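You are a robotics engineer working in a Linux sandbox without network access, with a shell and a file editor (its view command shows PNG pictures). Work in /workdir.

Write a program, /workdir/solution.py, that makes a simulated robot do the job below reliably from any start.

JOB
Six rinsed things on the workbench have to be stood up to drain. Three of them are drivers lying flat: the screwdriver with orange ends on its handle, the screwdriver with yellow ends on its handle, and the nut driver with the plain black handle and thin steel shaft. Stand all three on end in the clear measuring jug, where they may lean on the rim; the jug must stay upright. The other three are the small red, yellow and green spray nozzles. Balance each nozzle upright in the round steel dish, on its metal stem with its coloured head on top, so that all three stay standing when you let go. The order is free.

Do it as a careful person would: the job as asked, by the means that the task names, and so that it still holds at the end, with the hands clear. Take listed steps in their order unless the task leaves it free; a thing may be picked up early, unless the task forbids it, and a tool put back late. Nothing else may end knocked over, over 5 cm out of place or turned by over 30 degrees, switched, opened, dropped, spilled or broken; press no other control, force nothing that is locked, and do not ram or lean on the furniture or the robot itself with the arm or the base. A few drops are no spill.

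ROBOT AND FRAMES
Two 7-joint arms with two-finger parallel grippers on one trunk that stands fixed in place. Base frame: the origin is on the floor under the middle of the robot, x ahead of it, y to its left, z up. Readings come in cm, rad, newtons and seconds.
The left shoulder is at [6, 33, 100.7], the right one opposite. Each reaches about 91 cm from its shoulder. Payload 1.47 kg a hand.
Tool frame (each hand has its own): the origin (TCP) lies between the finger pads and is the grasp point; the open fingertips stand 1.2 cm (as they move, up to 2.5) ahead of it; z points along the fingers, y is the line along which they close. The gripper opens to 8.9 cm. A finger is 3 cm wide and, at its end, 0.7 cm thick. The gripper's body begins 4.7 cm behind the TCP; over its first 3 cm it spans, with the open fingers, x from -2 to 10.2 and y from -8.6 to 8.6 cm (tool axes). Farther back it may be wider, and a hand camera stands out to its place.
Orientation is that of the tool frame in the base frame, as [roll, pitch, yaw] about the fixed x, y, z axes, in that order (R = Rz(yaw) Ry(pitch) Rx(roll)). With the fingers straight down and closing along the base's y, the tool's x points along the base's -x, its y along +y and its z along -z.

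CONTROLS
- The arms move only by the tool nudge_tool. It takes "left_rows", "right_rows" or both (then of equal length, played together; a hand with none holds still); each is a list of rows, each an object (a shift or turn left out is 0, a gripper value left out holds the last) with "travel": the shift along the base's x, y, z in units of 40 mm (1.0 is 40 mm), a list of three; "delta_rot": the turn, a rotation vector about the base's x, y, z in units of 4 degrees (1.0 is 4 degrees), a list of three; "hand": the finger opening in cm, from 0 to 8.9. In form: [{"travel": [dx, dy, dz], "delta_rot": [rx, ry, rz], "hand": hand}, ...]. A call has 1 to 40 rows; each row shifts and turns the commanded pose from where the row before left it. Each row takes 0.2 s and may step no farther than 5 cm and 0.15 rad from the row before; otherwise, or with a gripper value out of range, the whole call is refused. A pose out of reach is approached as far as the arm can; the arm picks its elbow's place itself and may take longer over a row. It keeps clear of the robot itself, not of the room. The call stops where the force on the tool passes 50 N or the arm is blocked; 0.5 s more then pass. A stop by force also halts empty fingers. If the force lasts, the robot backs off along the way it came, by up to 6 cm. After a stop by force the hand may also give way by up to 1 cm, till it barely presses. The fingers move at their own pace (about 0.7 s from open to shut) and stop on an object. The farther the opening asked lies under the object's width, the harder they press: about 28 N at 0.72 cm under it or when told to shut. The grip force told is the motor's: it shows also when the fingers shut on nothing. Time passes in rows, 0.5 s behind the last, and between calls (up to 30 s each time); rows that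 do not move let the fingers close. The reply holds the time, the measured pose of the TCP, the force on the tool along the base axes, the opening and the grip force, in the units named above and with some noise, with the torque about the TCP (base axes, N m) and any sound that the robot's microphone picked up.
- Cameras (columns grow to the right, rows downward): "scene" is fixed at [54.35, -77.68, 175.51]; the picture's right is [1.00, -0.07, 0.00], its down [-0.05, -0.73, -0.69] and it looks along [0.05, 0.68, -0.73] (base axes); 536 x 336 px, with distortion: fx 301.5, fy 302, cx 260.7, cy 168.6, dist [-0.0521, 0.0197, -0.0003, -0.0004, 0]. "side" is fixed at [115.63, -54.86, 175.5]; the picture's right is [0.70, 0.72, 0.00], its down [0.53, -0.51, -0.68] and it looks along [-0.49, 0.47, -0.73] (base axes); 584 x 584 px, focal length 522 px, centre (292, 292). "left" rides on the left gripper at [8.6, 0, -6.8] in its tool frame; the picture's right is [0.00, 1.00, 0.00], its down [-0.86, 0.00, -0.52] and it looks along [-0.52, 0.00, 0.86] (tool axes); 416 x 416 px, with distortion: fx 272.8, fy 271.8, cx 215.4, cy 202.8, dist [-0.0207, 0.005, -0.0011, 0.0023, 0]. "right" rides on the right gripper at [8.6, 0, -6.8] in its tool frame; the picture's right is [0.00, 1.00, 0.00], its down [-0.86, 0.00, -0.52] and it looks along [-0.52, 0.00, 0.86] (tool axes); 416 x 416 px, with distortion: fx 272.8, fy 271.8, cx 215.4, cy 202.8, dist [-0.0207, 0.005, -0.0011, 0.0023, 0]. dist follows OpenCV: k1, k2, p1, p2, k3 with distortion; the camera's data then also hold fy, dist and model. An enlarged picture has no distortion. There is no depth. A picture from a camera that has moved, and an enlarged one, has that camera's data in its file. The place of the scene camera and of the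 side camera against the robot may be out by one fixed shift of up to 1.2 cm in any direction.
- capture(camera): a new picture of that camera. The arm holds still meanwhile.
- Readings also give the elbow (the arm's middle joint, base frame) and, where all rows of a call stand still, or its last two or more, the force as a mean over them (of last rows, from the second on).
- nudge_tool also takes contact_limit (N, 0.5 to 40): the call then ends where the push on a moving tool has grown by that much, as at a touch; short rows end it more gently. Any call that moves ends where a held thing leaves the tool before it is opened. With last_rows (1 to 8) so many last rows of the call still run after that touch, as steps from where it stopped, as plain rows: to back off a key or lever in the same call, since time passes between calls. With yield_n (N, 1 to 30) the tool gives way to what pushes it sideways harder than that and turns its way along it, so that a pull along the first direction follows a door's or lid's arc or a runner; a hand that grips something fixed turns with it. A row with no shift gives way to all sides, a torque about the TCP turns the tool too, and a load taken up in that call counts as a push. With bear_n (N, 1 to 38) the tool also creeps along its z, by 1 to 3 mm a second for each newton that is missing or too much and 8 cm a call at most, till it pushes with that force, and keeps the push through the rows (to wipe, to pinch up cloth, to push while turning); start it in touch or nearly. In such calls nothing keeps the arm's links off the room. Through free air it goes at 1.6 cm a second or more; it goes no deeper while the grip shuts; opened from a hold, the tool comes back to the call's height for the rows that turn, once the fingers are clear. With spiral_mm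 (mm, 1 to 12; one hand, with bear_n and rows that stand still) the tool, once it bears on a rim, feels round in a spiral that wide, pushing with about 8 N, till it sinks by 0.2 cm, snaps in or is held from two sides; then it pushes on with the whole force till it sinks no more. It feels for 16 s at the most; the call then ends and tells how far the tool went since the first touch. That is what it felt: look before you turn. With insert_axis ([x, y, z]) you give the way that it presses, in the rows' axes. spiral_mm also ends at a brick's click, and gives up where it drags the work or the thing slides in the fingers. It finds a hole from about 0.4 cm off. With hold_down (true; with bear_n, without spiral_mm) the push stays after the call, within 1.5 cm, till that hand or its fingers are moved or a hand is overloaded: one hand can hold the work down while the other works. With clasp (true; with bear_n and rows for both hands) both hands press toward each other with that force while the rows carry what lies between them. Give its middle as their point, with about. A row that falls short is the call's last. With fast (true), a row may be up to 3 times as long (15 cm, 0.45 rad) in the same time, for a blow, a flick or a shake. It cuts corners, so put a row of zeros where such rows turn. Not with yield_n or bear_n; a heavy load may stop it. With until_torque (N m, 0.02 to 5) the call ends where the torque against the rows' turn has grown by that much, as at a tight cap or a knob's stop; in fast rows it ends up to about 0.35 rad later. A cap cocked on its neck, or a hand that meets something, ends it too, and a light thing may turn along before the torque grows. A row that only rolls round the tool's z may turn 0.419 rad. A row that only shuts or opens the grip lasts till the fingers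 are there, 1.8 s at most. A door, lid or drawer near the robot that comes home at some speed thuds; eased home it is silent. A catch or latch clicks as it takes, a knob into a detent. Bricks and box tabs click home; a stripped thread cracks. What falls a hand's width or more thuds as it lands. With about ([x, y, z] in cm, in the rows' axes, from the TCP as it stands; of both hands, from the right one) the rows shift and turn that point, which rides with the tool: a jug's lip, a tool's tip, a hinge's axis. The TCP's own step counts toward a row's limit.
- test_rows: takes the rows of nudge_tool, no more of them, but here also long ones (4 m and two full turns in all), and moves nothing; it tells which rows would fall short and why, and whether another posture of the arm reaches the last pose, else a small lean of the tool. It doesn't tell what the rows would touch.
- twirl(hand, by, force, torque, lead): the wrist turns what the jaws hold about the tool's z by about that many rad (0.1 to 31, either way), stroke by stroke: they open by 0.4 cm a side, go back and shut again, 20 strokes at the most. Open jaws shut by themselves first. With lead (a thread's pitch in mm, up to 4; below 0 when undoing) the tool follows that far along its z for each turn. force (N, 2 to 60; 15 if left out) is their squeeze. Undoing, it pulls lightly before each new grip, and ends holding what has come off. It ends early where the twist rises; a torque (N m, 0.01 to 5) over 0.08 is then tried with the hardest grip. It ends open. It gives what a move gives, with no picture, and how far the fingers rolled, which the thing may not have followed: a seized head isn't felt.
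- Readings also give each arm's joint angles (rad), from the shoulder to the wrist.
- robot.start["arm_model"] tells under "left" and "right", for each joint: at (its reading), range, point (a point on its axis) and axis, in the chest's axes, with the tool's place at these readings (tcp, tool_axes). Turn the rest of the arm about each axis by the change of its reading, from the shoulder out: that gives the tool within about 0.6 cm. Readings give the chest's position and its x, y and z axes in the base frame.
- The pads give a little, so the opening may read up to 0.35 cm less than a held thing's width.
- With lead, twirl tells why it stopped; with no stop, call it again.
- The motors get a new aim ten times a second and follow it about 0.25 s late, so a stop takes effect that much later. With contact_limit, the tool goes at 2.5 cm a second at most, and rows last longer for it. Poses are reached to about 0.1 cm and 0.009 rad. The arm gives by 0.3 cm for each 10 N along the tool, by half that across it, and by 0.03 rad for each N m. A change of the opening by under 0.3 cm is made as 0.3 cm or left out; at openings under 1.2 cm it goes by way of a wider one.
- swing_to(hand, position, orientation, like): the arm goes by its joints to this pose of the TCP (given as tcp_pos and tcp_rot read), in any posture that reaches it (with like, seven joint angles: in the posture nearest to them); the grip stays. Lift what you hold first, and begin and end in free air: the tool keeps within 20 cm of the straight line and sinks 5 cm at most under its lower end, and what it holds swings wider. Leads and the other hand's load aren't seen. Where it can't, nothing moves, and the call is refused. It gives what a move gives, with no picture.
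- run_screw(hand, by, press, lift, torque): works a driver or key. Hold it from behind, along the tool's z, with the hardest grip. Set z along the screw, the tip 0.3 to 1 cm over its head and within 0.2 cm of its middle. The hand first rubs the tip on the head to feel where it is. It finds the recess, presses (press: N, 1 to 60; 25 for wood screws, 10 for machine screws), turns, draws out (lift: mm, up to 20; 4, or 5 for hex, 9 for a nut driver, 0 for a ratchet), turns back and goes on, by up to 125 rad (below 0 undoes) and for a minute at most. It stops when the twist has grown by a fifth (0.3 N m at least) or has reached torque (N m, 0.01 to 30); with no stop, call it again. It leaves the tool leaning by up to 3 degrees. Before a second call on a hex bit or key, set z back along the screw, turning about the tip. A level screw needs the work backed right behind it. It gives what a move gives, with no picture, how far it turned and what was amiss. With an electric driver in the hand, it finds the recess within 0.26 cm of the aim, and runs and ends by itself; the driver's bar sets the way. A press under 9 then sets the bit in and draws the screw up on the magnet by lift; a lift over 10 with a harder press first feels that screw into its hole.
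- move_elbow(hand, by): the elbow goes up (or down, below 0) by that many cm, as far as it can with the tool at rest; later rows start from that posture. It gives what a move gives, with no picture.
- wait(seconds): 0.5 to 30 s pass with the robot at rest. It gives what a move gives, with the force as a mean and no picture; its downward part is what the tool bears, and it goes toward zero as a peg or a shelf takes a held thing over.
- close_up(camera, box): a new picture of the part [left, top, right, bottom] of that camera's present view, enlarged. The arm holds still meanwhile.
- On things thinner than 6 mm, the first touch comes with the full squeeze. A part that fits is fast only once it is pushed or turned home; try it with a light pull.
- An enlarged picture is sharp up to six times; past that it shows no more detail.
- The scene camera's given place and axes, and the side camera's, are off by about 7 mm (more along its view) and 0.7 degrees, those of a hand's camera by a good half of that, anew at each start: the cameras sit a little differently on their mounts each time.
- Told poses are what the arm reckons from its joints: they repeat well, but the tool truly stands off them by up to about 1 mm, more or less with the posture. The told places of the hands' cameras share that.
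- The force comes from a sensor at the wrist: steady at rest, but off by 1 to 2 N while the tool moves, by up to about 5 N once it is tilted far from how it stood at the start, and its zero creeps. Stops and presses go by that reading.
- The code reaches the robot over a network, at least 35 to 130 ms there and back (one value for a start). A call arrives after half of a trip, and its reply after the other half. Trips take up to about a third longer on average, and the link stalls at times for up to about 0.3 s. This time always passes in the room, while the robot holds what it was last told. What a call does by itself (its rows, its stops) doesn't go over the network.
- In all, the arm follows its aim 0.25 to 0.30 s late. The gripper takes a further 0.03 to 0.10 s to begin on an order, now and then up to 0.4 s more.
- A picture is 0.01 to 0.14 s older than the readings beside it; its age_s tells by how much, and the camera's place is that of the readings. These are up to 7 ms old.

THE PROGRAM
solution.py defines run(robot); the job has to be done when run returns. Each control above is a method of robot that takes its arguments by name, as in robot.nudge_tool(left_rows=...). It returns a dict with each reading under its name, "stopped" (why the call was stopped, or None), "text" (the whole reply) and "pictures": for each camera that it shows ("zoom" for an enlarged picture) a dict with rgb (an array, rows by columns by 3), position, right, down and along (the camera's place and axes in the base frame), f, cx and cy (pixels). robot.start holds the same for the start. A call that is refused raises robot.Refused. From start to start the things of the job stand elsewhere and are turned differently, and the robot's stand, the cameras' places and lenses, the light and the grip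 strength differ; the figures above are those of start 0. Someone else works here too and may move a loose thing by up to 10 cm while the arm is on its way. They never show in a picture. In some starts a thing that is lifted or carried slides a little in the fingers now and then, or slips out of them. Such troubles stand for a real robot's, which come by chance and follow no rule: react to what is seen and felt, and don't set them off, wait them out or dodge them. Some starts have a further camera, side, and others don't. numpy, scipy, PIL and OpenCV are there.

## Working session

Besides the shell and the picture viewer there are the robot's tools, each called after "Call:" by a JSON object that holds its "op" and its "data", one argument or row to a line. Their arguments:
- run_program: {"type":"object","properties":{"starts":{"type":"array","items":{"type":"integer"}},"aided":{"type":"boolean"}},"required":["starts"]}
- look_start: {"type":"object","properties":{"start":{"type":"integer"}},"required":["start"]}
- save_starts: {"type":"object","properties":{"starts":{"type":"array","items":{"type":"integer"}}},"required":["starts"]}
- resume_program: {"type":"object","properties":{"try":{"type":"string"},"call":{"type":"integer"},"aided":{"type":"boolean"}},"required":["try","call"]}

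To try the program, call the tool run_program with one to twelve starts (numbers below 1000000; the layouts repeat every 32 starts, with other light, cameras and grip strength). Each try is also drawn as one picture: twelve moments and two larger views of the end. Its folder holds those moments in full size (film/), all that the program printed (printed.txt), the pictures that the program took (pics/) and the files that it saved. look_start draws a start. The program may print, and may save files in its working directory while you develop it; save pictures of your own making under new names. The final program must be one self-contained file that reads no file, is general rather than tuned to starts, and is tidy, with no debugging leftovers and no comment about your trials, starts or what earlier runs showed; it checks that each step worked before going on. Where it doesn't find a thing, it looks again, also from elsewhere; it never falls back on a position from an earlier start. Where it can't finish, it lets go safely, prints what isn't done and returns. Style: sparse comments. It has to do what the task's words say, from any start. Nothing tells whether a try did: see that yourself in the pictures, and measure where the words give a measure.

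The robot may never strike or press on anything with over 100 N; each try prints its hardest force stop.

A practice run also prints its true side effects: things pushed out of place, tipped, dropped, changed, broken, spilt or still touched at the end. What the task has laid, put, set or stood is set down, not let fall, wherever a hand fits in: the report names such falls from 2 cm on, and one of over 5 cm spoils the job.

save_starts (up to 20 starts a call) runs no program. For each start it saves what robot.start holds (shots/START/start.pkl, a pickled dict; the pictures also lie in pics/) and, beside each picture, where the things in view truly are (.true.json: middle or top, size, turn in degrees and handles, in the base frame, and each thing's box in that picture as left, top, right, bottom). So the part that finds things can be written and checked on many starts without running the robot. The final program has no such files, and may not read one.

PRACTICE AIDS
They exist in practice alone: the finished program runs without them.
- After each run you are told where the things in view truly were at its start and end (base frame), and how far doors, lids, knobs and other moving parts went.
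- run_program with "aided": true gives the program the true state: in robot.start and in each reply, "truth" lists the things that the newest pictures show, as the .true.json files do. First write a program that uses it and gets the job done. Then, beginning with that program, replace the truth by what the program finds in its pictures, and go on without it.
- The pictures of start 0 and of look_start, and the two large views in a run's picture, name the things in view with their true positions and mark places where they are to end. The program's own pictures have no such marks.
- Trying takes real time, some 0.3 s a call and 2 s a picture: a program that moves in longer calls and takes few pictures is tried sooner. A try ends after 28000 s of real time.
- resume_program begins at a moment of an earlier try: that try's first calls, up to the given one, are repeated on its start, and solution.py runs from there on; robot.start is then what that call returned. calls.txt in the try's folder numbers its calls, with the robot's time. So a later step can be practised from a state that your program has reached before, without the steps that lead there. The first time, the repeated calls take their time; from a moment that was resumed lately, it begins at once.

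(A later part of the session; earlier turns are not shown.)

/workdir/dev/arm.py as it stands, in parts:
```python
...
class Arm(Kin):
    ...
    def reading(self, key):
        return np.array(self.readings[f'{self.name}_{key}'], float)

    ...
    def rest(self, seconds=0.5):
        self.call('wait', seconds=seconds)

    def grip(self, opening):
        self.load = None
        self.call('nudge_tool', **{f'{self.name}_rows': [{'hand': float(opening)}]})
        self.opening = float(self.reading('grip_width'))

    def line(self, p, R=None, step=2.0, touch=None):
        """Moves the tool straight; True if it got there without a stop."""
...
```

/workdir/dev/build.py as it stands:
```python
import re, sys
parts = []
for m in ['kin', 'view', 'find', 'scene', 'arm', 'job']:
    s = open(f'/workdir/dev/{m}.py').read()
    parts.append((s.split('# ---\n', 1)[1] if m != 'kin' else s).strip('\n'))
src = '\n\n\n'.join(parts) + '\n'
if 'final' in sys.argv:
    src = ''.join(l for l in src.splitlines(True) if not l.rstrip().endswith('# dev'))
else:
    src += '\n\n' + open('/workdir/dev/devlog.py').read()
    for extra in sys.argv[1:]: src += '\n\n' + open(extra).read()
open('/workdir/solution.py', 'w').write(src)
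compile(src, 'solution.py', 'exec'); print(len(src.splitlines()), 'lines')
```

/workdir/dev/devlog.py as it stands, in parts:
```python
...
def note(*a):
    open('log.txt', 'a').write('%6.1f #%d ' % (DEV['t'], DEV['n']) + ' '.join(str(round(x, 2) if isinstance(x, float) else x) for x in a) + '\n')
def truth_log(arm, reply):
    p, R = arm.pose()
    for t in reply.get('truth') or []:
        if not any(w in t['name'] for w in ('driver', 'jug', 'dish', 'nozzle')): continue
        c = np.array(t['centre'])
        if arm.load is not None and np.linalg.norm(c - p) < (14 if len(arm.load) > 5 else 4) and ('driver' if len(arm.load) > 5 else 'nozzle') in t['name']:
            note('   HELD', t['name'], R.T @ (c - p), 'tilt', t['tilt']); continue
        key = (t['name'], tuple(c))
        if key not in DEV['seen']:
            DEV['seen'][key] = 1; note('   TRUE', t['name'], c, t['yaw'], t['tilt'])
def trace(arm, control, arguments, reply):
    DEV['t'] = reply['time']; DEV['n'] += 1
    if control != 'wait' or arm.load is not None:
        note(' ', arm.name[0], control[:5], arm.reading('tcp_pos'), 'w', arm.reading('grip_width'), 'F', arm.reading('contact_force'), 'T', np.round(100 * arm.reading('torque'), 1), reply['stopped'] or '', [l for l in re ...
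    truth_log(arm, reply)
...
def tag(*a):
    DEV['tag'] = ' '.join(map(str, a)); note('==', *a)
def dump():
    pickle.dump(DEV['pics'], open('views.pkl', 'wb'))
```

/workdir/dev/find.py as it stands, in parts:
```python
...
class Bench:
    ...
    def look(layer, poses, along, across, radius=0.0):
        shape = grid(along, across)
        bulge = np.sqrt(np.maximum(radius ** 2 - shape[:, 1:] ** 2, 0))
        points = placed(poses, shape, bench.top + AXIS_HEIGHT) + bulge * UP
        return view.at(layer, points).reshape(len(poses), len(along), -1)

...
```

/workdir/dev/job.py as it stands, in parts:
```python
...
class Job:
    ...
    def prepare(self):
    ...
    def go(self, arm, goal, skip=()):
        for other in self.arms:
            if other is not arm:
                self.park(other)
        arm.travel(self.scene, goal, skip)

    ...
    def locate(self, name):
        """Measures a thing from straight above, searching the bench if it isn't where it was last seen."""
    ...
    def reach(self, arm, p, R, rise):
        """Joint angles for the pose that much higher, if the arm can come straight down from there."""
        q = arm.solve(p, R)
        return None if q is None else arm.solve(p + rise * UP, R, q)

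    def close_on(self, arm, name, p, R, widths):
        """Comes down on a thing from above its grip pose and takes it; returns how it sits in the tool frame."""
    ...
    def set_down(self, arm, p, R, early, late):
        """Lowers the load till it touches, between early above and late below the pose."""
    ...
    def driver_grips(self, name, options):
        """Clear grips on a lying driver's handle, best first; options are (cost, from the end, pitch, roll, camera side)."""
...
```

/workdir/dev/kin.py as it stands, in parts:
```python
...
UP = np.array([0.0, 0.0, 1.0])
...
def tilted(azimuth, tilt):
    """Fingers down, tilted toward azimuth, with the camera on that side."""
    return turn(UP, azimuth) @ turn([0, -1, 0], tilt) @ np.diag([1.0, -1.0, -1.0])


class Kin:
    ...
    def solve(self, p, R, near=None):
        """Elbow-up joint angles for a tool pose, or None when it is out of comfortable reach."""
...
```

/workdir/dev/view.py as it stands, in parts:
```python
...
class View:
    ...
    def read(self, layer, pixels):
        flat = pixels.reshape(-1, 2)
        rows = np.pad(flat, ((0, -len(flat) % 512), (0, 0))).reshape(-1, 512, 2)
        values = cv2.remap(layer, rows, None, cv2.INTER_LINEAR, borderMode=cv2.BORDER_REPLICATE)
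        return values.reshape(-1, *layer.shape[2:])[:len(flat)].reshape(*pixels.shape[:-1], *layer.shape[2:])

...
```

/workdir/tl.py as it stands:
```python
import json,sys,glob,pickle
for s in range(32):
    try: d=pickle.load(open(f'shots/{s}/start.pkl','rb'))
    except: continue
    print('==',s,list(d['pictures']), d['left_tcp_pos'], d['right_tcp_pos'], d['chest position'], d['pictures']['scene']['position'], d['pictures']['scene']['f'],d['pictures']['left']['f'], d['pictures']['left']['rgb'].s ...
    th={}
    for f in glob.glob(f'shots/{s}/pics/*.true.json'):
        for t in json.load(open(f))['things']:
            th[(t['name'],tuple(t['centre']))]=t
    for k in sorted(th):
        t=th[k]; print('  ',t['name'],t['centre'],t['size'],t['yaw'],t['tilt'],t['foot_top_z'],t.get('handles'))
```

```bash
cd /workdir; cat runs/012_start52/log.txt | cut -c1-200 | head -150; cat runs/012_start52/calls.txt | head -20 | cut -c1-250; python tl.py | head -40 | cut -c1-220
```

```text
   0.0 #0 == prepare
   0.8 #1   l nudge [ 30.42   9.99 129.53] w 8.9 F [ 0.   0.  -0.2] T [ 0. -1.  0.]  
   0.8 #1    TRUE cross screwdriver [70.  24.  87.5] 0.0 0
   0.8 #1    TRUE measuring jug [71.  10.5 93.2] -90.0 0
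   0.8 #1    TRUE flat screwdriver [66.  43.1 87.5] -11.0 0
   0.8 #1    TRUE nut driver [70.  36.  87.5] 0.0 0
   0.8 #1    TRUE spray nozzle [ 68.  -43.6  87.5] 74.0 0
   0.8 #1    TRUE steel parts dish [70.9 -9.1 88.1] 11.0 0
   0.8 #1    TRUE spray nozzle [ 74.9 -45.2  87.5] -24.0 0
   0.8 #1    TRUE spray nozzle [ 63.1 -58.4  87.5] -67.0 0
   2.9 #2   l swing [ 38.73  21.57 128.79] w 8.9 F [-0.2  0.4  0.2] T [-4. -3. -1.]  
   8.6 #3   l swing [ 40.01  37.   127.01] w 8.9 F [-0.1  0.4  0.3] T [-3.  3. -3.]  
   9.7 #5 mount [-0.26 -0.03  0.67 -0.47]
  12.5 #6   l swing [ 45.33  36.81 155.76] w 8.9 F [0.3 0.  1. ] T [-3. 11.  6.]  
  14.7 #7   l swing [ 40.    36.92 126.97] w 8.9 F [0.4 0.4 0.6] T [-3. 11. -4.]  
  16.7 #10   r nudge [ 33.96 -19.43 123.17] w 8.9 F [ 0.2 -0.1  0.2] T [2. 3. 0.]  
  18.7 #11   r swing [ 37.9  -26.55 124.85] w 8.9 F [-0.1  0.1  0. ] T [-4.  0.  0.]  
  20.7 #12   r swing [ 39.98 -36.98 127.  ] w 8.9 F [0.1 0.1 0.2] T [-2.  3.  2.]  
  21.8 #14 mount [-0.33  0.11 -0.54  0.22]
  23.1 #15   r swing [ 39.99 -36.97 127.02] w 8.9 F [0.1 0.  0.2] T [-2.  4.  2.]  
  24.2 #17 route 1 1.6
  28.1 #18   l swing [ 60.3    2.04 122.29] w 8.9 F [-0.1  0.   0.1] T [-1. -1. -1.]  
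  29.2 #20 route 1 0.8
  30.7 #21   l swing [ 63.03  25.12 122.7 ] w 8.9 F [-0.4 -0.2  0.1] T [ 1. -4.  1.]  
  31.8 #23 route 1 0.8
  34.1 #24   l swing [ 63.09  49.89 122.68] w 8.9 F [-0.2  0.3 -0.1] T [-5. -3. -1.]  
  35.2 #26 route 1 1.5
  38.3 #27   l swing [ 40.02  36.97 126.99] w 8.9 F [0.1 0.6 0.5] T [-5.  7. -5.]  
  38.3 #27 route 1 1.4
  41.1 #28   r swing [ 62.98 -25.06 122.69] w 8.9 F [ 0.2 -0.1  0. ] T [2. 3. 1.]  
  42.2 #30 route 1 0.8
  44.5 #31   r swing [ 63.06 -49.99 122.71] w 8.9 F [0.3 0.  0.1] T [-1.  5.  1.]  
  45.5 #33 tops [[85.96 86.15 86.04 86.15 86.5  86.79]
 [ 0.42  0.44  0.48  0.43  0.24  0.46]]
  45.5 #33 bench 86.09 57.85 0.04
  45.5 #33 saw {'orange screwdriver': ([70.0, 23.9, -0.2], 0.98), 'yellow screwdriver': ([65.9, 43.2, 349.0], 0.97), 'jug': ([71.0, 12.0, 268.9], 1.03), 'dish': ([70.8, -9.4], 0.87), 'nut driver': ([6
  45.5 #33 saw red nozzle [ 67.97 -43.77  88.61] 2
  45.5 #33 saw yellow nozzle [ 74.88 -45.32  88.61] 2
  45.5 #33 saw green nozzle [ 63.14 -58.5   88.61] 1
  45.5 #33 == locate jug
  45.5 #33 route 1 1.5
  68.4 #34   r swing [ 39.99 -36.95 126.96] w 8.9 F [-0.1 -0.1  0.5] T [0. 5. 3.]  
  68.4 #34 route 1 1.6
  71.5 #35   l swing [ 65.22  12.05 121.28] w 8.9 F [ 0.1  0.3 -0.2] T [-4.  0.  0.]  
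  72.6 #37 saw {'orange screwdriver': ([70.0, 23.8, -1.2], 0.94), 'yellow screwdriver': ([65.8, 42.6, 348.5], 0.75), 'nut driver': ([69.0, 35.7, -1.0], 1.17), 'jug': ([70.9, 11.9, 268.0], 1.15), 'dish
  72.6 #37 == locate orange screwdriver
  72.6 #37 route 1 0.9
  76.6 #38   l swing [ 64.17  23.88 115.32] w 8.9 F [-0.2  0.5 -0.4] T [-8. -2. -1.]  
  77.7 #40 saw {'orange screwdriver': ([70.0, 23.9, -0.4], 1.04), 'nut driver': ([69.0, 35.8, -1.0], 1.16), 'jug': ([71.0, 11.9, 270.7], 0.89)}
  77.7 #40 == take orange screwdriver
  77.7 #40 route 2 3.9
  83.5 #41   l swing [ 63.59  24.01 109.36] w 8.9 F [-0.1  0.2 -0.3] T [-3. -2.  0.]  
  86.1 #42   l swing [ 61.36  23.84 103.32] w 8.9 F [ 0.1  0.5 -0.1] T [-8.  1. -2.]  
  87.1 #43   l swing [61.38 23.94 97.3 ] w 8.9 F [0.  0.  0.2] T [-1.  2.  1.]  
  89.5 #46   l nudge [61.37 23.94 97.3 ] w 5.18 F [-0.1  0.3 -0.2] T [-5. -3.  0.]  
  92.2 #47   l nudge [61.36 23.85 92.23] w 5.18 F [ 0.   0.4 -0.2] T [-5.  0. -1.]  
  95.2 #48   l nudge [61.35 23.97 89.27] w 5.18 F [0.  0.2 0. ] T [-3.  1.  0.]  
  96.2 #49   l nudge [61.35 23.97 89.29] w 3.36 F [0.  0.2 0.2] T [-3.  1.  0.]  
  97.3 #50 expect [-7.07  0.    5.01]
  98.4 #51   l wait [61.36 23.97 89.29] w 3.36 F [-0.1  0.3  0.1] T [-4. -1. -1.]  
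  98.4 #51    HELD cross screwdriver [-7.14  0.08  5.19] tilt 1
  98.4 #52    HELD cross screwdriver [-7.14  0.08  5.19] tilt 1
 100.7 #53   l nudge [61.32 23.94 97.3 ] w 3.36 F [ 0.1  0.3 -1.2] T [-4.  6. -1.]  
 100.7 #53    HELD cross screwdriver [-7.18  0.01  5.2 ] tilt 1
 100.7 #53 route 2 4.6
 102.6 #54   l swing [ 65.49  21.03 104.63] w 3.36 F [ 0.4  0.6 -0.8] T [-12.  10.  -2.]  
 102.6 #54    HELD cross screwdriver [-7.29  0.05  5.14] tilt 21
 104.2 #55   l swing [ 68.28  17.97 112.36] w 3.36 F [ 0.1  0.8 -0.6] T [-13.   8.  -7.]  
 104.2 #55    HELD cross screwdriver [-7.3   0.05  5.16] tilt 43
 105.8 #56   l swing [ 69.78  15.   120.43] w 3.36 F [ 0.3  0.6 -0.6] T [-8.  6. -5.]  
 105.8 #56    HELD cross screwdriver [-7.39 -0.05  5.14] tilt 62
 107.4 #57   l swing [ 69.95  12.21 128.47] w 3.36 F [ 0.5  0.5 -0.7] T [-4.  7. -5.]  
 107.4 #57    HELD cross screwdriver [-7.4  -0.14  5.13] tilt 74
 108.4 #58   l swing [ 74.45  12.09 122.67] w 3.36 F [0.2 0.6 0.2] T [-3. 16. -6.]  
 108.4 #58    HELD cross screwdriver [-7.36 -0.18  5.18] tilt 75
 109.5 #59   l wait [ 74.47  12.16 122.48] w 3.36 F [ 0.4  0.8 -0.5] T [-6.  7. -7.]  
 109.5 #59    HELD cross screwdriver [-7.39 -0.15  5.16] tilt 74
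 109.5 #60    HELD cross screwdriver [-7.39 -0.15  5.16] tilt 74
 116.6 #61   l nudge [ 74.45  12.12 106.49] w 3.36 F [ 0.5  0.8 -0.5] T [-5.  9. -7.]  
 116.6 #61    HELD cross screwdriver [-7.42 -0.21  5.15] tilt 74
 117.7 #62   l wait [ 74.49  12.15 106.55] w 3.36 F [ 0.6  0.7 -0.4] T [-5. 11. -7.]  
 117.7 #62    HELD cross screwdriver [-7.36 -0.21  5.15] tilt 74
 123.1 #63   l nudge [ 74.52  12.18 105.46] w 3.36 F [0.5 1.1 0.6] T [-10.  10. -10.] stopped in row 24 (left hand): the force on the tool changed by as much as was asked; the commanded pose now lies 
 123.1 #63    HELD cross screwdriver [-7.38 -0.17  5.14] tilt 74
 124.2 #64   l wait [ 74.52  12.18 105.46] w 3.36 F [0.3 1.1 0.6] T [ -9.  10. -10.]  
 124.2 #64    HELD cross screwdriver [-7.38 -0.17  5.14] tilt 74
 124.2 #64 touch [ 0.04 -0.01  0.44]
 125.3 #65   l wait [ 74.52  12.18 105.46] w 3.36 F [0.4 1.1 0.6] T [-10.  12. -11.]  
 125.3 #65    HELD cross screwdriver [-7.38 -0.17  5.14] tilt 74
 125.3 #66    HELD cross screwdriver [-7.38 -0.17  5.14] tilt 74
 126.5 #67   l nudge [ 74.52  12.18 105.46] w 4.64 F [0.3 1.1 0.4] T [-10.   9. -10.]  
 126.5 #67    TRUE cross screwdriver [73.9 12.3 96.5] 160.0 73
 129.2 #69   l nudge [ 73.09  12.7  107.76] w 4.64 F [0.5 1.  0.6] T [ -6.  13. -10.]  
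 130.7 #70   l nudge [ 70.12  13.63 110.28] w 4.64 F [0.4 0.9 0.5] T [-6. 11. -7.]  
 130.7 #70 == locate jug
 130.7 #70 route 1 1.6
 133.2 #71   l swing [ 65.26  11.93 121.32] w 4.64 F [0.1 0.3 0.2] T [-5.  2. -1.]  
 134.4 #72   l nudge [ 65.26  11.92 121.27] w 8.83 F [0.1 0.2 0. ] T [-2.  2.  0.]  
 135.5 #74 saw {'yellow screwdriver': ([65.9, 42.6, 347.4], 0.74), 'nut driver': ([69.0, 35.8, -1.7], 1.18), 'jug': ([70.9, 11.9, 268.4], 1.08), 'dish': ([70.8, -9.0], 0.8)}
 135.5 #74 == locate nut driver
 135.5 #74 route 1 1.0
 138.8 #75   l swing [ 63.2   35.86 115.26] w 8.83 F [-0.3  0.1  0.1] T [-3. -3.  1.]  
 139.9 #77 saw {'yellow screwdriver': ([65.8, 43.0, 347.8], 1.06), 'nut driver': ([69.0, 36.0, -0.8], 1.14), 'jug': ([74.6, 30.3, 322.7], 0.31)}
 139.9 #77 == take nut driver
 139.9 #77 route 1 3.2
 144.1 #78   l swing [ 63.76  34.69 104.63] w 8.83 F [0.  0.3 0.1] T [-5.  3.  1.]  
 146.5 #79   l swing [61.1  36.1  97.19] w 8.83 F [-0.1  0.2 -0.1] T [-4. -2.  0.]  
 149.0 #82   l nudge [61.12 36.13 97.22] w 5.15 F [0.1 0.4 0.1] T [-6.  2. -1.]  
 151.6 #83   l nudge [61.09 36.09 92.24] w 5.15 F [-0.1  0.2  0.1] T [-3.  0.  0.]  
 154.6 #84   l nudge [61.11 36.06 89.28] w 5.15 F [-0.1  0.6  0.3] T [-8.  0. -2.]  
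 156.1 #85   l nudge [61.1  36.05 89.3 ] w 3.36 F [0.1 0.5 0.3] T [-4.  5.  1.]  
 156.1 #85    TRUE nut driver [70.  36.1 87.5] 0.0 0
 157.2 #86 expect [-7.44 -0.    5.11]
 158.3 #87   l wait [61.1  36.05 89.3 ] w 3.36 F [0.  0.6 0.3] T [-3.  2.  4.]  
 158.3 #87    HELD flat screwdriver [-3.66  7.08  3.65] tilt 0
 158.3 #87    HELD nut driver [-7.41  0.13  5.25] tilt 0
 158.3 #88    HELD flat screwdriver [-3.66  7.08  3.65] tilt 0
 158.3 #88    HELD nut driver [-7.41  0.13  5.25] tilt 0
 160.6 #89   l nudge [61.1  36.05 97.29] w 3.36 F [ 0.1  0.4 -1.2] T [-5. 11. -1.]  
 160.6 #89    HELD flat screwdriver [-0.47  7.03 10.95] tilt 0
 160.6 #89    HELD nut driver [-7.19  0.13  5.76] tilt 6
 160.6 #89 route 2 5.5
 162.8 #90   l swing [ 69.25  25.21 109.93] w 3.33 F [-0.1  0.5 -1.1] T [ 0.  8. -3.]  
 162.8 #90    HELD nut driver [-6.95  0.08  6.17] tilt 36
 164.3 #91   l swing [ 72.19  14.09 122.89] w 3.33 F [ 0.2  0.8 -0.9] T [-2.  7. -8.]  
 164.3 #91    HELD nut driver [-7.01  0.05  6.16] tilt 67
 165.9 #92   l swing [ 70.76   6.9  136.92] w 3.33 F [ 0.2  0.5 -0.6] T [ 1. 11. -4.]  
 165.9 #92    HELD nut driver [-7.1  -0.05  6.13] tilt 90
 167.6 #93   l swing [ 66.28   7.72 151.75] w 3.33 F [ 0.8  0.8 -0.4] T [ 1. 19. -7.]  
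 167.6 #93    HELD nut driver [-7.16  0.02  6.15] tilt 103
 169.0 #94   l swing [ 69.13   8.31 143.7 ] w 3.33 F [0.4 0.9 0.2] T [-2. 26. -7.]  
 169.0 #94    HELD nut driver [-7.17 -0.06  6.18] tilt 105
 170.6 #95   l swing [ 66.23   7.69 129.78] w 3.33 F [ 0.4  0.8 -0.2] T [ 1. 21. -9.]  
 170.6 #95    HELD nut driver [-7.14 -0.07  6.13] tilt 103
 171.7 #96   l wait [ 66.23   7.71 129.83] w 3.33 F [ 0.5  0.9 -0.1] T [ 1. 23. -9.]  
 171.7 #96    HELD nut driver [-7.18 -0.03  6.15] tilt 103
 171.7 #97    HELD nut driver [-7.18 -0.03  6.15] tilt 103
 175.9 #98   l nudge [ 66.14   7.74 122.15] w 3.26 F [ 0.   0.9 -0.6] T [-3. 22. -8.] stopped in row 9 (left hand): the force on the tool changed by as much as was asked; the commanded pose now lies o
 175.9 #98    TRUE cross screwdriver [73.5 12.1 96.3] 169.0 64
 175.9 #98    TRUE measuring jug [71.3 10.5 93.4] -90.0 3
 175.9 #98    HELD nut driver [-6.89 -0.05  6.43] tilt 105
 177.4 #99   l nudge [ 66.27   7.62 129.9 ] w 3.26 F [ 0.3  0.6 -0.9] T [-1. 15. -5.]  
 177.4 #99    TRUE cross screwdriver [71.4 12.1 95.4] 177.0 56
 177.4 #99    HELD nut driver [-6.99 -0.    6.43] tilt 106
 177.4 #99 TROUBLE it did not reach the bottom of the jug
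1 0.8 s nudge_tool
2 2.9 s swing_to
3 8.6 s swing_to
4 9.7 s wait
5 9.8 s capture
6 12.5 s swing_to
7 14.7 s swing_to
8 15.7 s wait
9 15.8 s capture
10 16.7 s nudge_tool
11 18.7 s swing_to
12 20.7 s swing_to
13 21.8 s wait
14 21.9 s capture
15 23.1 s swing_to
16 24.2 s wait
17 24.3 s capture
18 28.1 s swing_to
19 29.2 s wait
20 29.3 s capture
== 0 ['scene', 'right', 'left', 'side'] [29.04, 13.53, 129.47] [34.64, -18.29, 127.58] [-0.01, -0.02, 100.68] [ 54.35 -77.68 175.51] 301.5 272.8 (416, 416, 3)
   cross screwdriver [75.0, 29.0, 87.5] [20.4, 3.4, 3.1] 0.0 0 [86.0, 89.1] [[69.4, 29.0, 87.5]]
   flat screwdriver [75.0, 35.0, 87.5] [21.4, 3.4, 3.1] 0.0 0 [86.0, 89.1] [[69.0, 35.0, 87.5]]
   measuring jug [75.7, 13.7, 93.2] [17.3, 12.0, 14.5] 65.0 0 [86.0, 100.5] [[79.1, 21.0, 94.0]]
   nut driver [65.9, 51.9, 87.5] [22.9, 3.4, 3.0] 75.0 0 [86.0, 89.0] [[64.1, 45.3, 87.5]]
   spray nozzle [72.4, -36.3, 87.5] [2.2, 2.2, 3.1] -29.0 0 [86.0, 89.1] None
   spray nozzle [79.4, -36.9, 87.5] [2.2, 2.2, 3.1] 22.0 0 [86.0, 89.1] None
   spray nozzle [80.3, -46.2, 87.5] [2.2, 2.2, 3.1] 46.0 0 [86.0, 89.1] None
   steel parts dish [74.6, -11.0, 88.1] [15.0, 14.6, 4.2] 113.0 0 [86.0, 90.2] None
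== 1 ['scene', 'right', 'left', 'side'] [35.63, 16.34, 123.64] [29.72, -11.73, 126.97] [-0.02, -0.0, 100.69] [ 66.85 -68.73 183.7 ] 292.3 272.8 (416, 416, 3)
   cross screwdriver [65.0, 19.0, 87.5] [20.4, 3.4, 3.1] 0.0 0 [86.0, 89.1] [[59.4, 19.0, 87.5]]
   flat screwdriver [63.0, 35.5, 87.5] [21.4, 3.4, 3.1] -84.0 0 [86.0, 89.1] [[62.3, 41.5, 87.5]]
   measuring jug [63.1, 4.1, 93.2] [17.3, 12.0, 14.5] -48.0 0 [86.0, 100.5] [[68.5, -1.9, 94.0]]
   nut driver [73.1, 39.6, 87.5] [22.9, 3.4, 3.0] -86.0 0 [86.0, 89.0] [[72.7, 46.4, 87.5]]
   spray nozzle [56.2, -28.8, 87.5] [2.2, 2.2, 3.1] -164.0 0 [86.0, 89.1] None
   spray nozzle [64.3, -42.2, 87.5] [2.2, 2.2, 3.1] -32.0 0 [86.0, 89.1] None
   spray nozzle [75.4, -47.1, 87.5] [2.2, 2.2, 3.1] 67.0 0 [86.0, 89.1] None
   steel parts dish [59.5, -17.2, 88.1] [15.0, 14.6, 4.2] 15.0 0 [86.0, 90.2] None
== 2 ['scene', 'right', 'left', 'side'] [31.74, -4.6, 119.58] [25.95, -38.34, 128.38] [0.01, 0.01, 100.72] [ -10.46 -104.68  159.07] 291.4 272.8 (416, 416, 3)
   cross screwdriver [70.0, -29.0, 87.5] [20.4, 3.4, 3.1] -45.0 0 [86.0, 89.1] [[66.0, -25.0, 87.5]]
   flat screwdriver [74.3, -24.7, 87.5] [21.4, 3.4, 3.1] -45.0 0 [86.0, 89.1] [[70.0, -20.5, 87.5]]
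   measuring jug [62.0, -41.1, 93.2] [17.3, 12.0, 14.5] 52.0 0 [86.0, 100.5] [[66.9, -34.8, 94.0]]
   nut driver [83.2, -8.0, 87.5] [22.9, 3.4, 3.0] 52.0 0 [86.0, 89.0] [[79.0, -13.4, 87.5]]
   spray nozzle [15.1, -78.1, 87.5] [2.2, 2.2, 3.1] 158.0 0 [86.0, 89.1] None
   spray nozzle [24.2, -76.1, 87.5] [2.2, 2.2, 3.1] 58.0 0 [86.0, 89.1] None
   spray nozzle [28.9, -55.1, 87.5] [2.2, 2.2, 3.1] -109.0 0 [86.0, 89.1] None
   steel parts dish [47.7, -58.5, 88.1] [15.0, 14.6, 4.2] -21.0 0 [86.0, 90.2] None
== 3 ['scene', 'right', 'left', 'side'] [31.2, 7.31, 127.6] [27.08, -17.08, 130.92] [0.0, -0.0, 100.7] [ 31.56 -82.02 169.69] 301.2 272.8 (416, 416, 3)
   cross screwdriver [70.0, 24.0, 87.5] [20.4, 3.4, 3.1] 0.0 0 [86.0, 89.1] [[64.4, 24.0, 87.5]]
   flat screwdriver [70.0, 30.0, 87.5] [21.4, 3.4, 3.1] 0.0 0 [86.0, 89.1] [[64.0, 30.0, 87.5]]
   measuring jug [75.3, 3.8, 93.2] [17.3, 12.0, 14.5] 23.0 0 [86.0, 100.5] [[82.8, 6.9, 94.0]]
   nut driver [70.0, 45.2, 87.5] [22.9, 3.4, 3.0] -70.0 0 [86.0, 89.0] [[67.7, 51.6, 87.5]]
   spray nozzle [59.3, -55.3, 87.5] [2.2, 2.2, 3.1] 79.0 0 [86.0, 89.1] None
   spray nozzle [65.2, -45.0, 87.5] [2.2, 2.2, 3.1] -25.0 0 [86.0, 89.1] None
   spray nozzle [81.9, -13.4, 87.5] [2.2, 2.2, 3.1] -67.0 0 [86.0, 89.1] None
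   steel parts dish [65.5, -29.6, 88.1] [15.0, 14.6, 4.2] 5.0 0 [86.0, 90.2] None
== 4 ['scene', 'right', 'left', 'side'] [37.57, 11.2, 119.5] [35.06, -17.5, 123.97] [-0.0, 0.01, 100.72] [109.35  49.7  184.64] 358.7 272.8 (416, 416, 3)
   cross screwdriver [65.0, 24.0, 87.5] [20.4, 3.4, 3.1] 0.0 0 [86.0, 89.1] [[59.4, 24.0, 87.5]]
   flat screwdriver [65.0, 30.0, 87.5] [21.4, 3.4, 3.1] 0.0 0 [86.0, 89.1] [[59.0, 30.0, 87.5]]
   measuring jug [60.1, 8.0, 93.2] [17.3, 12.0, 14.5] 174.0 0 [86.0, 100.5] [[52.2, 8.9, 94.0]]Traceback (most recent call last):
  File "/workdir/tl.py", line 5, in <module>
    print('==',s,list(d['pictures']), d['left_tcp_pos'], d['right_tcp_pos'], d['chest position'], d['pictures']['scene']['position'], d['pictures']['scene']['f'],d['pictures']['left']['f'], d['pictures']['left']['rgb'].shape)
    ~~~~~^^^^^^^^^^^^^^^^^^^^^^^^^^^^^^^^^^^^^^^^^^^^^^^^^^^^^^^^^^^^^^^^^^^^^^^^^^^^^^^^^^^^^^^^^^^^^^^^^^^^^^^^^^^^^^^^^^^^^^^^^^^^^^^^^^^^^^^^^^^^^^^^^^^^^^^^^^^^^^^^^^^^^^^^^^^^^^^^^^^^^^^^^^^^^^^^^^^^^^^^^^^^^^^^^^^^^^^^
BrokenPipeError: [Errno 32] Broken pipe
```

View /workdir/start0/pics/000_side.png

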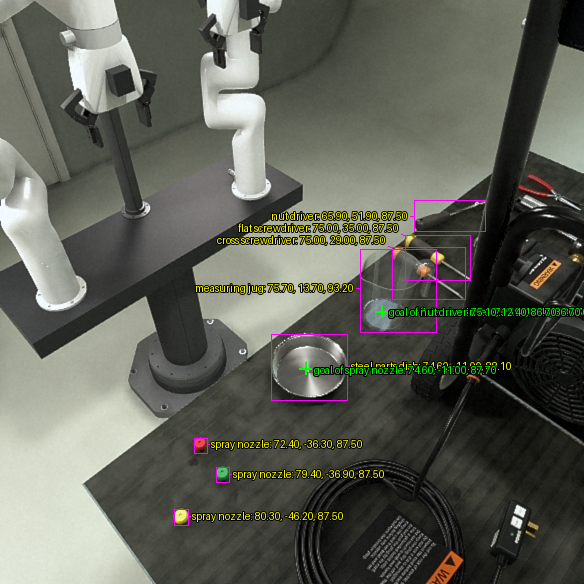

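```bash
cd /workdir; python - <<'E'
import re
s=open('dev/devlog.py').read()
s=s.replace("""    truth_log(arm, reply)
def keep""","""    if control == 'swing_to' and np.abs(arm.reading('joint angles') - arguments['like']).max() > 0.15:
        note('   POSTURE', arm.reading('joint angles'), 'like', np.array(arguments['like']))
    truth_log(arm, reply)
def keep""")
s=s.replace("'w', arm.reading('grip_width'),","'w', arm.reading('grip_width'), 'g', arm.reading('gripper_force'),")
open('dev/devlog.py','w').write(s)
E
cat > dev/exp2.py <<'E'
def run(robot):
    job = Job(robot)
    try:
        job.prepare()
        for name, tests in (('nut driver', [(5.3, 24), (4.3, 24), (5.3, 10), (3.3, 10), (6.3, 17), (3.3, 24)]), ('yellow screwdriver', [(2.5, 24), (3.8, 24), (4.8, 24), (1.5, 24)])):
            for end, pitch in tests:
                job.locate(name)
                tag('TEST', name, end, pitch)
                arm = job.arms[0]
                _, p, R, opening = job.driver_grips(name, [(0, end, pitch, 0, -1)])[0]
                job.go(arm, job.reach(arm, p, R, 8))
                arm.look()
                arm.grip(opening)
                lying = job.scene.things[name]
                held = job.close_on(arm, name, p, R, (2.2, 3.8))
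                arm.rest(2)
                arm.line(p + 4 * UP, step=1.0)
                arm.rest(2)
                arm.line(p + 12 * UP, step=4.0)
                arm.line(p + 4 * UP, step=4.0)
                arm.rest(3)
                job.set_down(arm, p, R, 1.0, 0.0)
                arm.grip(opening)
                job.scene.things[name] = lying
                arm.line(p + 8 * UP)
    finally:
        dump()
E
python dev/build.py dev/exp2.py
```

```text
1208 lines
```

Call:
{"op": "run_program", "data": {
  "starts": [52],
  "aided": true
}}

```text
start 52: the program crashed; ended at 311 s after 167 calls; force stops 0; side effects: none; picture: runs/013_start52/film.png
truly, at the start (base frame, cm): cross screwdriver middle [70.0, 24.0, 87.5], turned 0.0 degrees; measuring jug middle [71.0, 10.5, 93.2], turned -90.0 degrees; flat screwdriver middle [66.0, 43.1, 87.5], turned -11.0 degrees; nut driver middle [70.0, 36.0, 87.5], turned 0.0 degrees; spray nozzle middle [68.0, -43.6, 87.5], turned 74.0 degrees; steel parts dish middle [70.9, -9.1, 88.1], turned 11.0 degrees; spray nozzle middle [74.9, -45.2, 87.5], turned -24.0 degrees; spray nozzle middle [63.1, -58.4, 87.5], turned -67.0 degrees
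truly, at the end (base frame, cm): cross screwdriver middle [70.0, 24.0, 87.5], turned 0.0 degrees; measuring jug middle [71.0, 10.5, 93.2], turned -90.0 degrees; flat screwdriver middle [66.0, 43.1, 87.5], turned -11.0 degrees; nut driver middle [69.9, 36.3, 87.5], turned -2.0 degrees; spray nozzle middle [68.0, -43.6, 87.5], turned 74.0 degrees; steel parts dish middle [70.9, -9.1, 88.1], turned 11.0 degrees; spray nozzle middle [74.9, -45.2, 87.5], turned -24.0 degrees; spray nozzle middle [63.1, -58.4, 87.5], turned -67.0 degrees; coupler sleeve middle [91.8, 31.8, 120.9], slid to -0.0 (shut 0.0, open 0.5); new valve middle [83.6, 34.8, 86.9], turned -59.0 degrees; new valve middle [83.7, 38.6, 86.9], turned -90.0 degrees; new valve middle [83.6, 30.8, 86.9], turned -28.0 degrees; brass valve cap middle [86.7, 36.4, 87.3], turned -73.0 degrees; new valve middle [83.7, 26.6, 86.9], turned 3.0 degrees; brass valve cap middle [86.6, 32.4, 87.3], turned -56.0 degrees; brass valve cap middle [86.6, 40.2, 87.3], turned -90.0 degrees
truly, parts that move: on button slides from 0 (shut) to 4 (open) mm: -0 at the start, -0 to -0 on the way, -0 at the end; off button slides from 0 (shut) to 4 (open) mm: -0 at the start, -0 to -0 on the way, -0 at the end; wheel turns from 0 (shut) to 360 (open) degrees: -0 at the start, -0 to -0 on the way, -0 at the end; coupler sleeve slides from 0 (shut) to 5 (open) mm: -0 at the start, -0 to -0 on the way, -0 at the end; warning tag turns from 0 (shut) to 80 (open) degrees: -0 at the start, -0 to -0 on the way, -0 at the end; pressure knob turns from 0 (shut) to 330 (open) degrees: 0 at the start, 0 to 0 on the way, 0 at the end; torque setting grip turns from 0 (shut) to 300 (open) degrees: 0 at the start, 0 to 0 on the way, 0 at the end
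Traceback (most recent call last):
  File "solution.py", line 1192, in run
    job.go(arm, job.reach(arm, p, R, 8))
    ~~~~~~^^^^^^^^^^^^^^^^^^^^^^^^^^^^^^
  File "solution.py", line 729, in go
    arm.travel(self.scene, goal, skip)
    ~~~~~~~~~~^^^^^^^^^^^^^^^^^^^^^^^^
  File "solution.py", line 611, in travel
    least = min(1.0, *(scene.gap(carried(balls, *self.forward(q)[:2]), skip) - 0.3 for q in (start, goal)))
  File "solution.py", line 611, in <genexpr>
    least = min(1.0, *(scene.gap(carried(balls, *self.forward(q)[:2]), skip) - 0.3 for q in (start, goal)))
                                                 ~~~~~~~~~~~~^^^
  File "solution.py", line 69, in forward
    step = cv2.Rodrigues(axes[i] * (q[i] - self.at[i]))[0]
                                    ~^^^
TypeError: 'NoneType' object is not subscriptable
```

```bash
cd /workdir; grep -E "POSTURE|TEST|HELD nut|wait" runs/013_start52/log.txt | cut -c1-150 | awk '{k=$0; sub(/^ *[0-9.]+ #[0-9]+ /,"",k); if (k!=p) print; p=k}' | head -120
```

```text
   8.6 #3    POSTURE [-1.34 -0.53  0.46  1.66 -2.33 -1.4   2.36] like [-0.18 -0.9  -0.01  2.21  0.15  1.05 -0.21]
  67.2 #37 == TEST nut driver 5.3 24
  88.2 #47   l wait [63.1  35.87 89.47] w 3.36 g 28.2 F [0.  0.4 0.3] T [-4.  3. -1.]  
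  88.2 #47    HELD nut driver [-5.51  0.12  4.6 ] tilt 0
  89.7 #48    HELD nut driver [-5.51  0.1   4.63] tilt 0
  92.2 #49   l wait [63.13 35.92 93.25] w 3.36 g 28.2 F [-0.2  0.3 -1.3] T [-5.  5. -2.]  
  92.2 #49    HELD nut driver [-5.5   0.07  4.55] tilt 0
  93.5 #50    HELD nut driver [-5.48  0.1   4.57] tilt 0
  94.7 #51    HELD nut driver [-5.55  0.07  4.61] tilt 0
  98.2 #52   l wait [63.15 35.9  93.28] w 3.36 g 27.5 F [ 0.1  0.6 -1.1] T [-9. 10. -3.]  
  98.2 #52    HELD nut driver [-5.46  0.09  4.59] tilt 0
 100.1 #53    HELD nut driver [-5.53  0.11  4.59] tilt 0
 101.2 #54   l wait [63.09 35.89 90.36] w 3.36 g 28.0 F [ 0.3  0.  -1.2] T [-1. 12.  1.]  
 101.2 #54    HELD nut driver [-5.52  0.1   4.59] tilt 0
 105.9 #55    HELD nut driver [-5.45  0.11  4.61] tilt 0
 107.0 #56   l wait [63.13 35.8  89.47] w 3.36 g 27.8 F [0.8 0.7 0.1] T [-2.  8. -2.]  
 107.0 #56    HELD nut driver [-5.46  0.11  4.61] tilt 0
 116.8 #63 == TEST nut driver 4.3 24
 137.0 #73   l wait [62.07 35.9  89.37] w 3.36 g 27.4 F [0.9 0.8 0.1] T [-6.  4. -1.]  
 137.0 #73    HELD nut driver [-6.47  0.16  4.95] tilt 1
 138.4 #74    HELD nut driver [-6.52  0.1   4.95] tilt 1
 141.0 #75   l wait [62.06 35.97 93.29] w 3.36 g 27.8 F [ 0.1  0.3 -1.1] T [-5. 11. -1.]  
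 141.0 #75    HELD nut driver [-6.5   0.1   4.93] tilt 1
 142.2 #76    HELD nut driver [-6.55  0.08  4.98] tilt 1
 143.4 #77    HELD nut driver [-6.5   0.16  4.99] tilt 1
 146.9 #78   l wait [62.15 35.93 93.37] w 3.36 g 27.6 F [ 0.2  0.3 -1.1] T [-5. 13.  1.]  
 146.9 #78    HELD nut driver [-6.52  0.14  4.92] tilt 1
 148.8 #79    HELD nut driver [-6.53  0.16  4.94] tilt 1
 149.8 #80   l wait [62.04 35.9  90.31] w 3.36 g 27.8 F [ 0.1  0.3 -1.1] T [-4. 12.  0.]  
 149.8 #80    HELD nut driver [-6.49  0.09  4.98] tilt 1
 154.1 #81    HELD nut driver [-6.53  0.17  5.01] tilt 1
 155.2 #82   l wait [62.08 35.94 89.39] w 3.36 g 27.9 F [-0.1  0.5 -1. ] T [-5.  7. -1.]  
 155.2 #82    HELD nut driver [-6.54  0.11  5.01] tilt 1
 165.0 #89 == TEST nut driver 5.3 10
 185.6 #99   l wait [63.61 36.08 89.1 ] w 3.36 g 28.1 F [-0.6 -0.2  1.1] T [ 2. 11.  2.]  
 185.6 #99    HELD nut driver [-6.13  0.12  2.66] tilt 0
 187.2 #100    HELD nut driver [-6.08  0.16  2.69] tilt 1
 189.8 #101   l wait [63.58 36.06 93.17] w 3.36 g 27.6 F [-0.3 -0.1 -1.1] T [2. 4. 1.]  
 189.8 #101    HELD nut driver [-6.05  0.15  2.66] tilt 1
 191.0 #102    HELD nut driver [-6.12  0.19  2.66] tilt 1
 192.1 #103    HELD nut driver [-6.04  0.19  2.61] tilt 1
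 195.7 #104   l wait [63.59 36.12 93.08] w 3.36 g 27.3 F [-0.1 -0.1 -1.2] T [1. 7. 2.]  
 195.7 #104    HELD nut driver [-6.03  0.19  2.67] tilt 1
 197.5 #105    HELD nut driver [-6.06  0.2   2.65] tilt 0
 198.6 #106   l wait [63.56 36.03 90.2 ] w 3.36 g 28.1 F [ 0.   0.  -1.2] T [0. 7. 1.]  
 198.6 #106    HELD nut driver [-6.07  0.12  2.67] tilt 0
 203.2 #107    HELD nut driver [-6.1   0.14  2.71] tilt 0
 204.3 #108   l wait [63.52 36.02 89.21] w 3.36 g 28.0 F [-0.1 -0.1 -0.9] T [1. 8. 1.]  
 204.3 #108    HELD nut driver [-6.1   0.13  2.72] tilt 0
 211.6 #112    POSTURE [ 0.11  0.07 -0.18  1.54  0.04  1.18 -0.07] like [-0.06  0.07  0.    1.54  0.02  1.18 -0.06]
 213.9 #115 == TEST nut driver 3.3 10
 234.2 #125   l wait [61.48 36.16 89.14] w 3.36 g 27.7 F [-1.  -0.5  1. ] T [-1. 11.  1.]  
 234.2 #125    HELD nut driver [-8.1   0.06  3.11] tilt 1
 235.8 #126    HELD nut driver [-8.06 -0.    3.09] tilt 1
 238.4 #127   l wait [61.44 36.14 93.14] w 3.36 g 28.2 F [ 0.  -0.3 -1.3] T [ 4. 10.  3.]  
 238.4 #127    HELD nut driver [-8.05 -0.02  3.07] tilt 1
 239.7 #128    HELD nut driver [-8.12  0.06  3.14] tilt 1
 240.9 #129    HELD nut driver [-8.08  0.09  3.05] tilt 1
 244.4 #130   l wait [61.49 36.13 93.07] w 3.36 g 27.6 F [-0.1 -0.3 -0.9] T [ 3. 11.  2.]  
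 244.4 #130    HELD nut driver [-8.09  0.09  3.13] tilt 1
 246.2 #131    HELD nut driver [-8.11  0.1   3.1 ] tilt 1
 247.3 #132   l wait [61.48 36.15 90.18] w 3.36 g 28.1 F [-0.1 -0.3 -1.4] T [3. 8. 3.]  
 247.3 #132    HELD nut driver [-8.1   0.07  3.14] tilt 1
 251.7 #133    HELD nut driver [-8.01  0.11  3.12] tilt 1
 252.8 #134   l wait [61.47 36.13 89.24] w 3.36 g 27.5 F [-0.3  0.1 -0.9] T [-2.  6.  1.]  
 252.8 #134    HELD nut driver [-8.02  0.08  3.07] tilt 1
 262.4 #141 == TEST nut driver 6.3 17
 282.9 #151   l wait [64.35 36.19 89.2 ] w 3.33 g 27.6 F [ 0.  -0.5  0.1] T [ 4.  4. -1.]  
 282.9 #151    HELD nut driver [-4.91  0.19  3.27] tilt 1
 284.5 #152    HELD nut driver [-4.98  0.19  3.26] tilt 1
 287.1 #153   l wait [64.18 36.29 93.31] w 3.33 g 28.0 F [-0.2  0.  -1.1] T [-1.  6.  1.]  
 287.1 #153    HELD nut driver [-4.89  0.17  3.25] tilt 1
 288.1 #154    HELD nut driver [-4.95  0.17  3.29] tilt 1
 289.2 #155    HELD nut driver [-4.95  0.11  3.34] tilt 1
 292.7 #156   l wait [64.31 36.28 93.32] w 3.33 g 28.2 F [ 0.  -0.1 -1.3] T [1. 8. 1.]  
 292.7 #156    HELD nut driver [-4.94  0.18  3.3 ] tilt 1
 294.6 #157    HELD nut driver [-4.91  0.15  3.37] tilt 1
 295.6 #158   l wait [64.2  36.23 90.32] w 3.33 g 27.8 F [-0.1  0.  -1.2] T [0. 8. 2.]  
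 295.6 #158    HELD nut driver [-4.92  0.24  3.4 ] tilt 1
 300.3 #159    HELD nut driver [-4.9   0.22  3.38] tilt 1
 301.4 #160   l wait [64.21 36.25 89.35] w 3.33 g 28.0 F [-0.1  0.1 -0.2] T [ 0. -6.  4.]  
 301.4 #160    HELD nut driver [-4.92  0.21  3.35] tilt 1
 311.1 #167 == TEST nut driver 3.3 24
```

```bash
cd /workdir/dev; python - <<'E'
import pickle
from job import *
np.set_printoptions(precision=2, suppress=True, linewidth=170)
d=pickle.load(open('../shots/0/start.pkl','rb'))
k=Kin(d,'left'); print(k.low,k.high); print(k.points); print(k.axes); print(k.at)
for y in (20,24,28,30,33,36,39,42,46):
  for x in (58,61,66,72):
    R=tilted(180,-24); q=k.solve(np.array([x,y,89.3]),R); q2=None if q is None else k.solve(np.array([x,y,97.3]),R,q)
    print(x,y,q,q2)
for x,z,t in ((40,127,45),(45,127,45),(45,122,45),(48,125,40),(42,120,30)):
    print(x,z,t,k.solve(np.array([x,37,z]),tilted(0,t)))
E
```

```text
[-3.05 -2.02 -3.05 -0.05 -3.05 -1.66 -3.05] [3.05 2.06 3.05 3.16 3.05 3.11 3.05]
[[  5.99  32.98 100.68]
 [  5.99  32.98 100.68]
 [ -0.07  38.56 128.8 ]
 [  3.73  35.26 130.27]
 [ 23.28  18.47 154.12]
 [ 23.28  18.47 154.12]
 [ 29.03  13.5  144.42]]
[[ 0.    0.   -1.  ]
 [ 0.68  0.74  0.  ]
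 [ 0.21 -0.19 -0.96]
 [ 0.66  0.75 -0.01]
 [-0.66  0.57 -0.5 ]
 [ 0.65  0.76 -0.  ]
 [ 0.    0.    1.  ]]
[ 0.74 -0.29 -0.03  1.33 -0.01  2.09 -2.43]
58 20 [ 0.29  0.11 -0.04  2.3  -0.29  0.34 -2.63] [ 0.3  -0.03 -0.03  2.2  -0.2   0.57 -2.72]
61 20 [ 0.28  0.19 -0.04  2.19 -0.25  0.37 -2.68] [ 0.29  0.06 -0.03  2.1  -0.18  0.58 -2.75]
66 20 [ 0.27  0.33 -0.04  2.   -0.19  0.42 -2.75] [ 0.27  0.22 -0.03  1.9  -0.15  0.62 -2.8 ]
72 20 [ 0.24  0.5  -0.04  1.73 -0.14  0.5  -2.82] [ 0.24  0.41 -0.03  1.63 -0.12  0.69 -2.85]
58 24 [ 0.2   0.08 -0.03  2.34 -0.22  0.32 -2.77] [ 0.21 -0.06 -0.02  2.24 -0.15  0.55 -2.84]
61 24 [ 0.2   0.16 -0.03  2.23 -0.19  0.34 -2.81] [ 0.15  0.03  0.03  2.14 -0.14  0.56 -2.86]
66 24 [ 0.17  0.3  -0.01  2.03 -0.15  0.39 -2.85] [ 0.01  0.19  0.16  1.94 -0.17  0.6  -2.86]
72 24 [ 0.08  0.48  0.07  1.77 -0.19  0.49 -2.86] [-0.02  0.39  0.2   1.67 -0.21  0.68 -2.86]
58 28 [-0.27  0.07  0.36  2.36 -0.21  0.3  -2.87] [ 0.72 -0.1  -0.6   2.27 -0.2   0.54 -2.88]
61 28 [-0.2   0.16  0.29  2.25 -0.23  0.33 -2.86] [-1.24  0.09  1.36  2.15 -0.25  0.57 -2.86]
66 28 [-0.15  0.3   0.24  2.05 -0.26  0.39 -2.86] [-0.49  0.21  0.61  1.96 -0.28  0.61 -2.86]
72 28 [-0.14  0.48  0.25  1.78 -0.29  0.49 -2.86] [-0.3   0.4   0.45  1.69 -0.32  0.69 -2.86]
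58 30 [-0.75  0.09  0.8   2.37 -0.27  0.3  -2.87] [-1.56  0.6   1.77  2.2  -0.94  0.82 -2.43]
61 30 [-0.46  0.17  0.51  2.25 -0.29  0.33 -2.86] [-1.4   0.15  1.48  2.16 -0.32  0.57 -2.86]
66 30 [-0.31  0.31  0.37  2.06 -0.31  0.39 -2.86] [-0.69  0.24  0.79  1.96 -0.33  0.61 -2.86]
72 30 [-0.26  0.49  0.34  1.79 -0.35  0.49 -2.86] [-0.43  0.42  0.56  1.69 -0.37  0.69 -2.86]
58 33 [ 1.17  0.15 -1.15  2.36  0.37  0.32  2.86] [ 1.65  0.56 -1.77  2.22  0.87  0.77  2.54]
61 33 [ 0.79  0.2  -0.78  2.25  0.38  0.34  2.86] [ 1.5   0.22 -1.54  2.15  0.4   0.59  2.85]
66 33 [ 0.54  0.33 -0.55  2.05  0.39  0.4   2.86] [ 0.92  0.29 -0.99  1.96  0.42  0.63  2.86]
72 33 [ 0.42  0.51 -0.47  1.79  0.43  0.5   2.86] [ 0.61  0.46 -0.72  1.69  0.46  0.71  2.86]
58 36 [ 0.74  0.09 -0.79  2.37  0.26  0.3   2.87] [ 1.55  0.6  -1.77  2.2   0.95  0.82  2.43]
61 36 [ 0.46  0.17 -0.51  2.25  0.29  0.33  2.86] [ 1.4   0.15 -1.48  2.16  0.31  0.57  2.86]
66 36 [ 0.31  0.31 -0.37  2.05  0.31  0.39  2.86] [ 0.69  0.24 -0.79  1.96  0.33  0.61  2.86]
72 36 [ 0.25  0.49 -0.34  1.79  0.35  0.49  2.86] [ 0.43  0.42 -0.56  1.69  0.37  0.69  2.86]
58 39 [ 0.03  0.07 -0.14  2.36  0.19  0.31  2.86] [-0.59 -0.08  0.46  2.26  0.18  0.54  2.88]
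61 39 [ 0.05  0.15 -0.16  2.25  0.21  0.33  2.86] None
66 39 [ 0.07  0.3  -0.17  2.05  0.23  0.39  2.86] [ 0.36  0.2  -0.5   1.95  0.25  0.6   2.86]
72 39 [ 0.09  0.48 -0.2   1.78  0.27  0.48  2.86] [ 0.23  0.4  -0.38  1.68  0.29  0.69  2.86]
58 42 [-0.2   0.08  0.03  2.34  0.22  0.32  2.77] [-0.21 -0.06  0.02  2.24  0.15  0.55  2.84]
61 42 [-0.2   0.16  0.03  2.23  0.19  0.34  2.81] [-0.16  0.03 -0.02  2.14  0.14  0.56  2.86]
66 42 [-0.17  0.31  0.02  2.03  0.15  0.39  2.85] [-0.01  0.19 -0.16  1.94  0.17  0.6   2.86]
72 42 [-0.08  0.48 -0.07  1.76  0.19  0.49  2.86] [ 0.02  0.39 -0.2   1.67  0.21  0.68  2.86]
58 46 [-0.29  0.11  0.04  2.3   0.29  0.35  2.63] [-0.3  -0.03  0.03  2.2   0.2   0.57  2.72]
61 46 [-0.28  0.19  0.04  2.19  0.25  0.37  2.68] [-0.29  0.06  0.03  2.1   0.19  0.58  2.75]
66 46 [-0.27  0.33  0.04  1.99  0.2   0.42  2.75] [-0.27  0.22  0.03  1.9   0.15  0.62  2.8 ]
72 46 [-0.24  0.5   0.04  1.73  0.14  0.5   2.82] [-0.24  0.41  0.03  1.63  0.12  0.69  2.85]
40 127 45 [-0.18 -0.9  -0.01  2.21  0.15  1.05 -0.21]
45 127 45 [-0.14 -0.74 -0.01  2.15  0.12  0.96 -0.18]
45 122 45 [-0.14 -0.8  -0.01  2.32  0.13  0.84 -0.19]
48 125 40 [-0.13 -0.61 -0.01  2.08  0.1   0.99 -0.16]
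42 120 30 [-0.15 -0.73 -0.01  2.19  0.08  1.17 -0.16]
```

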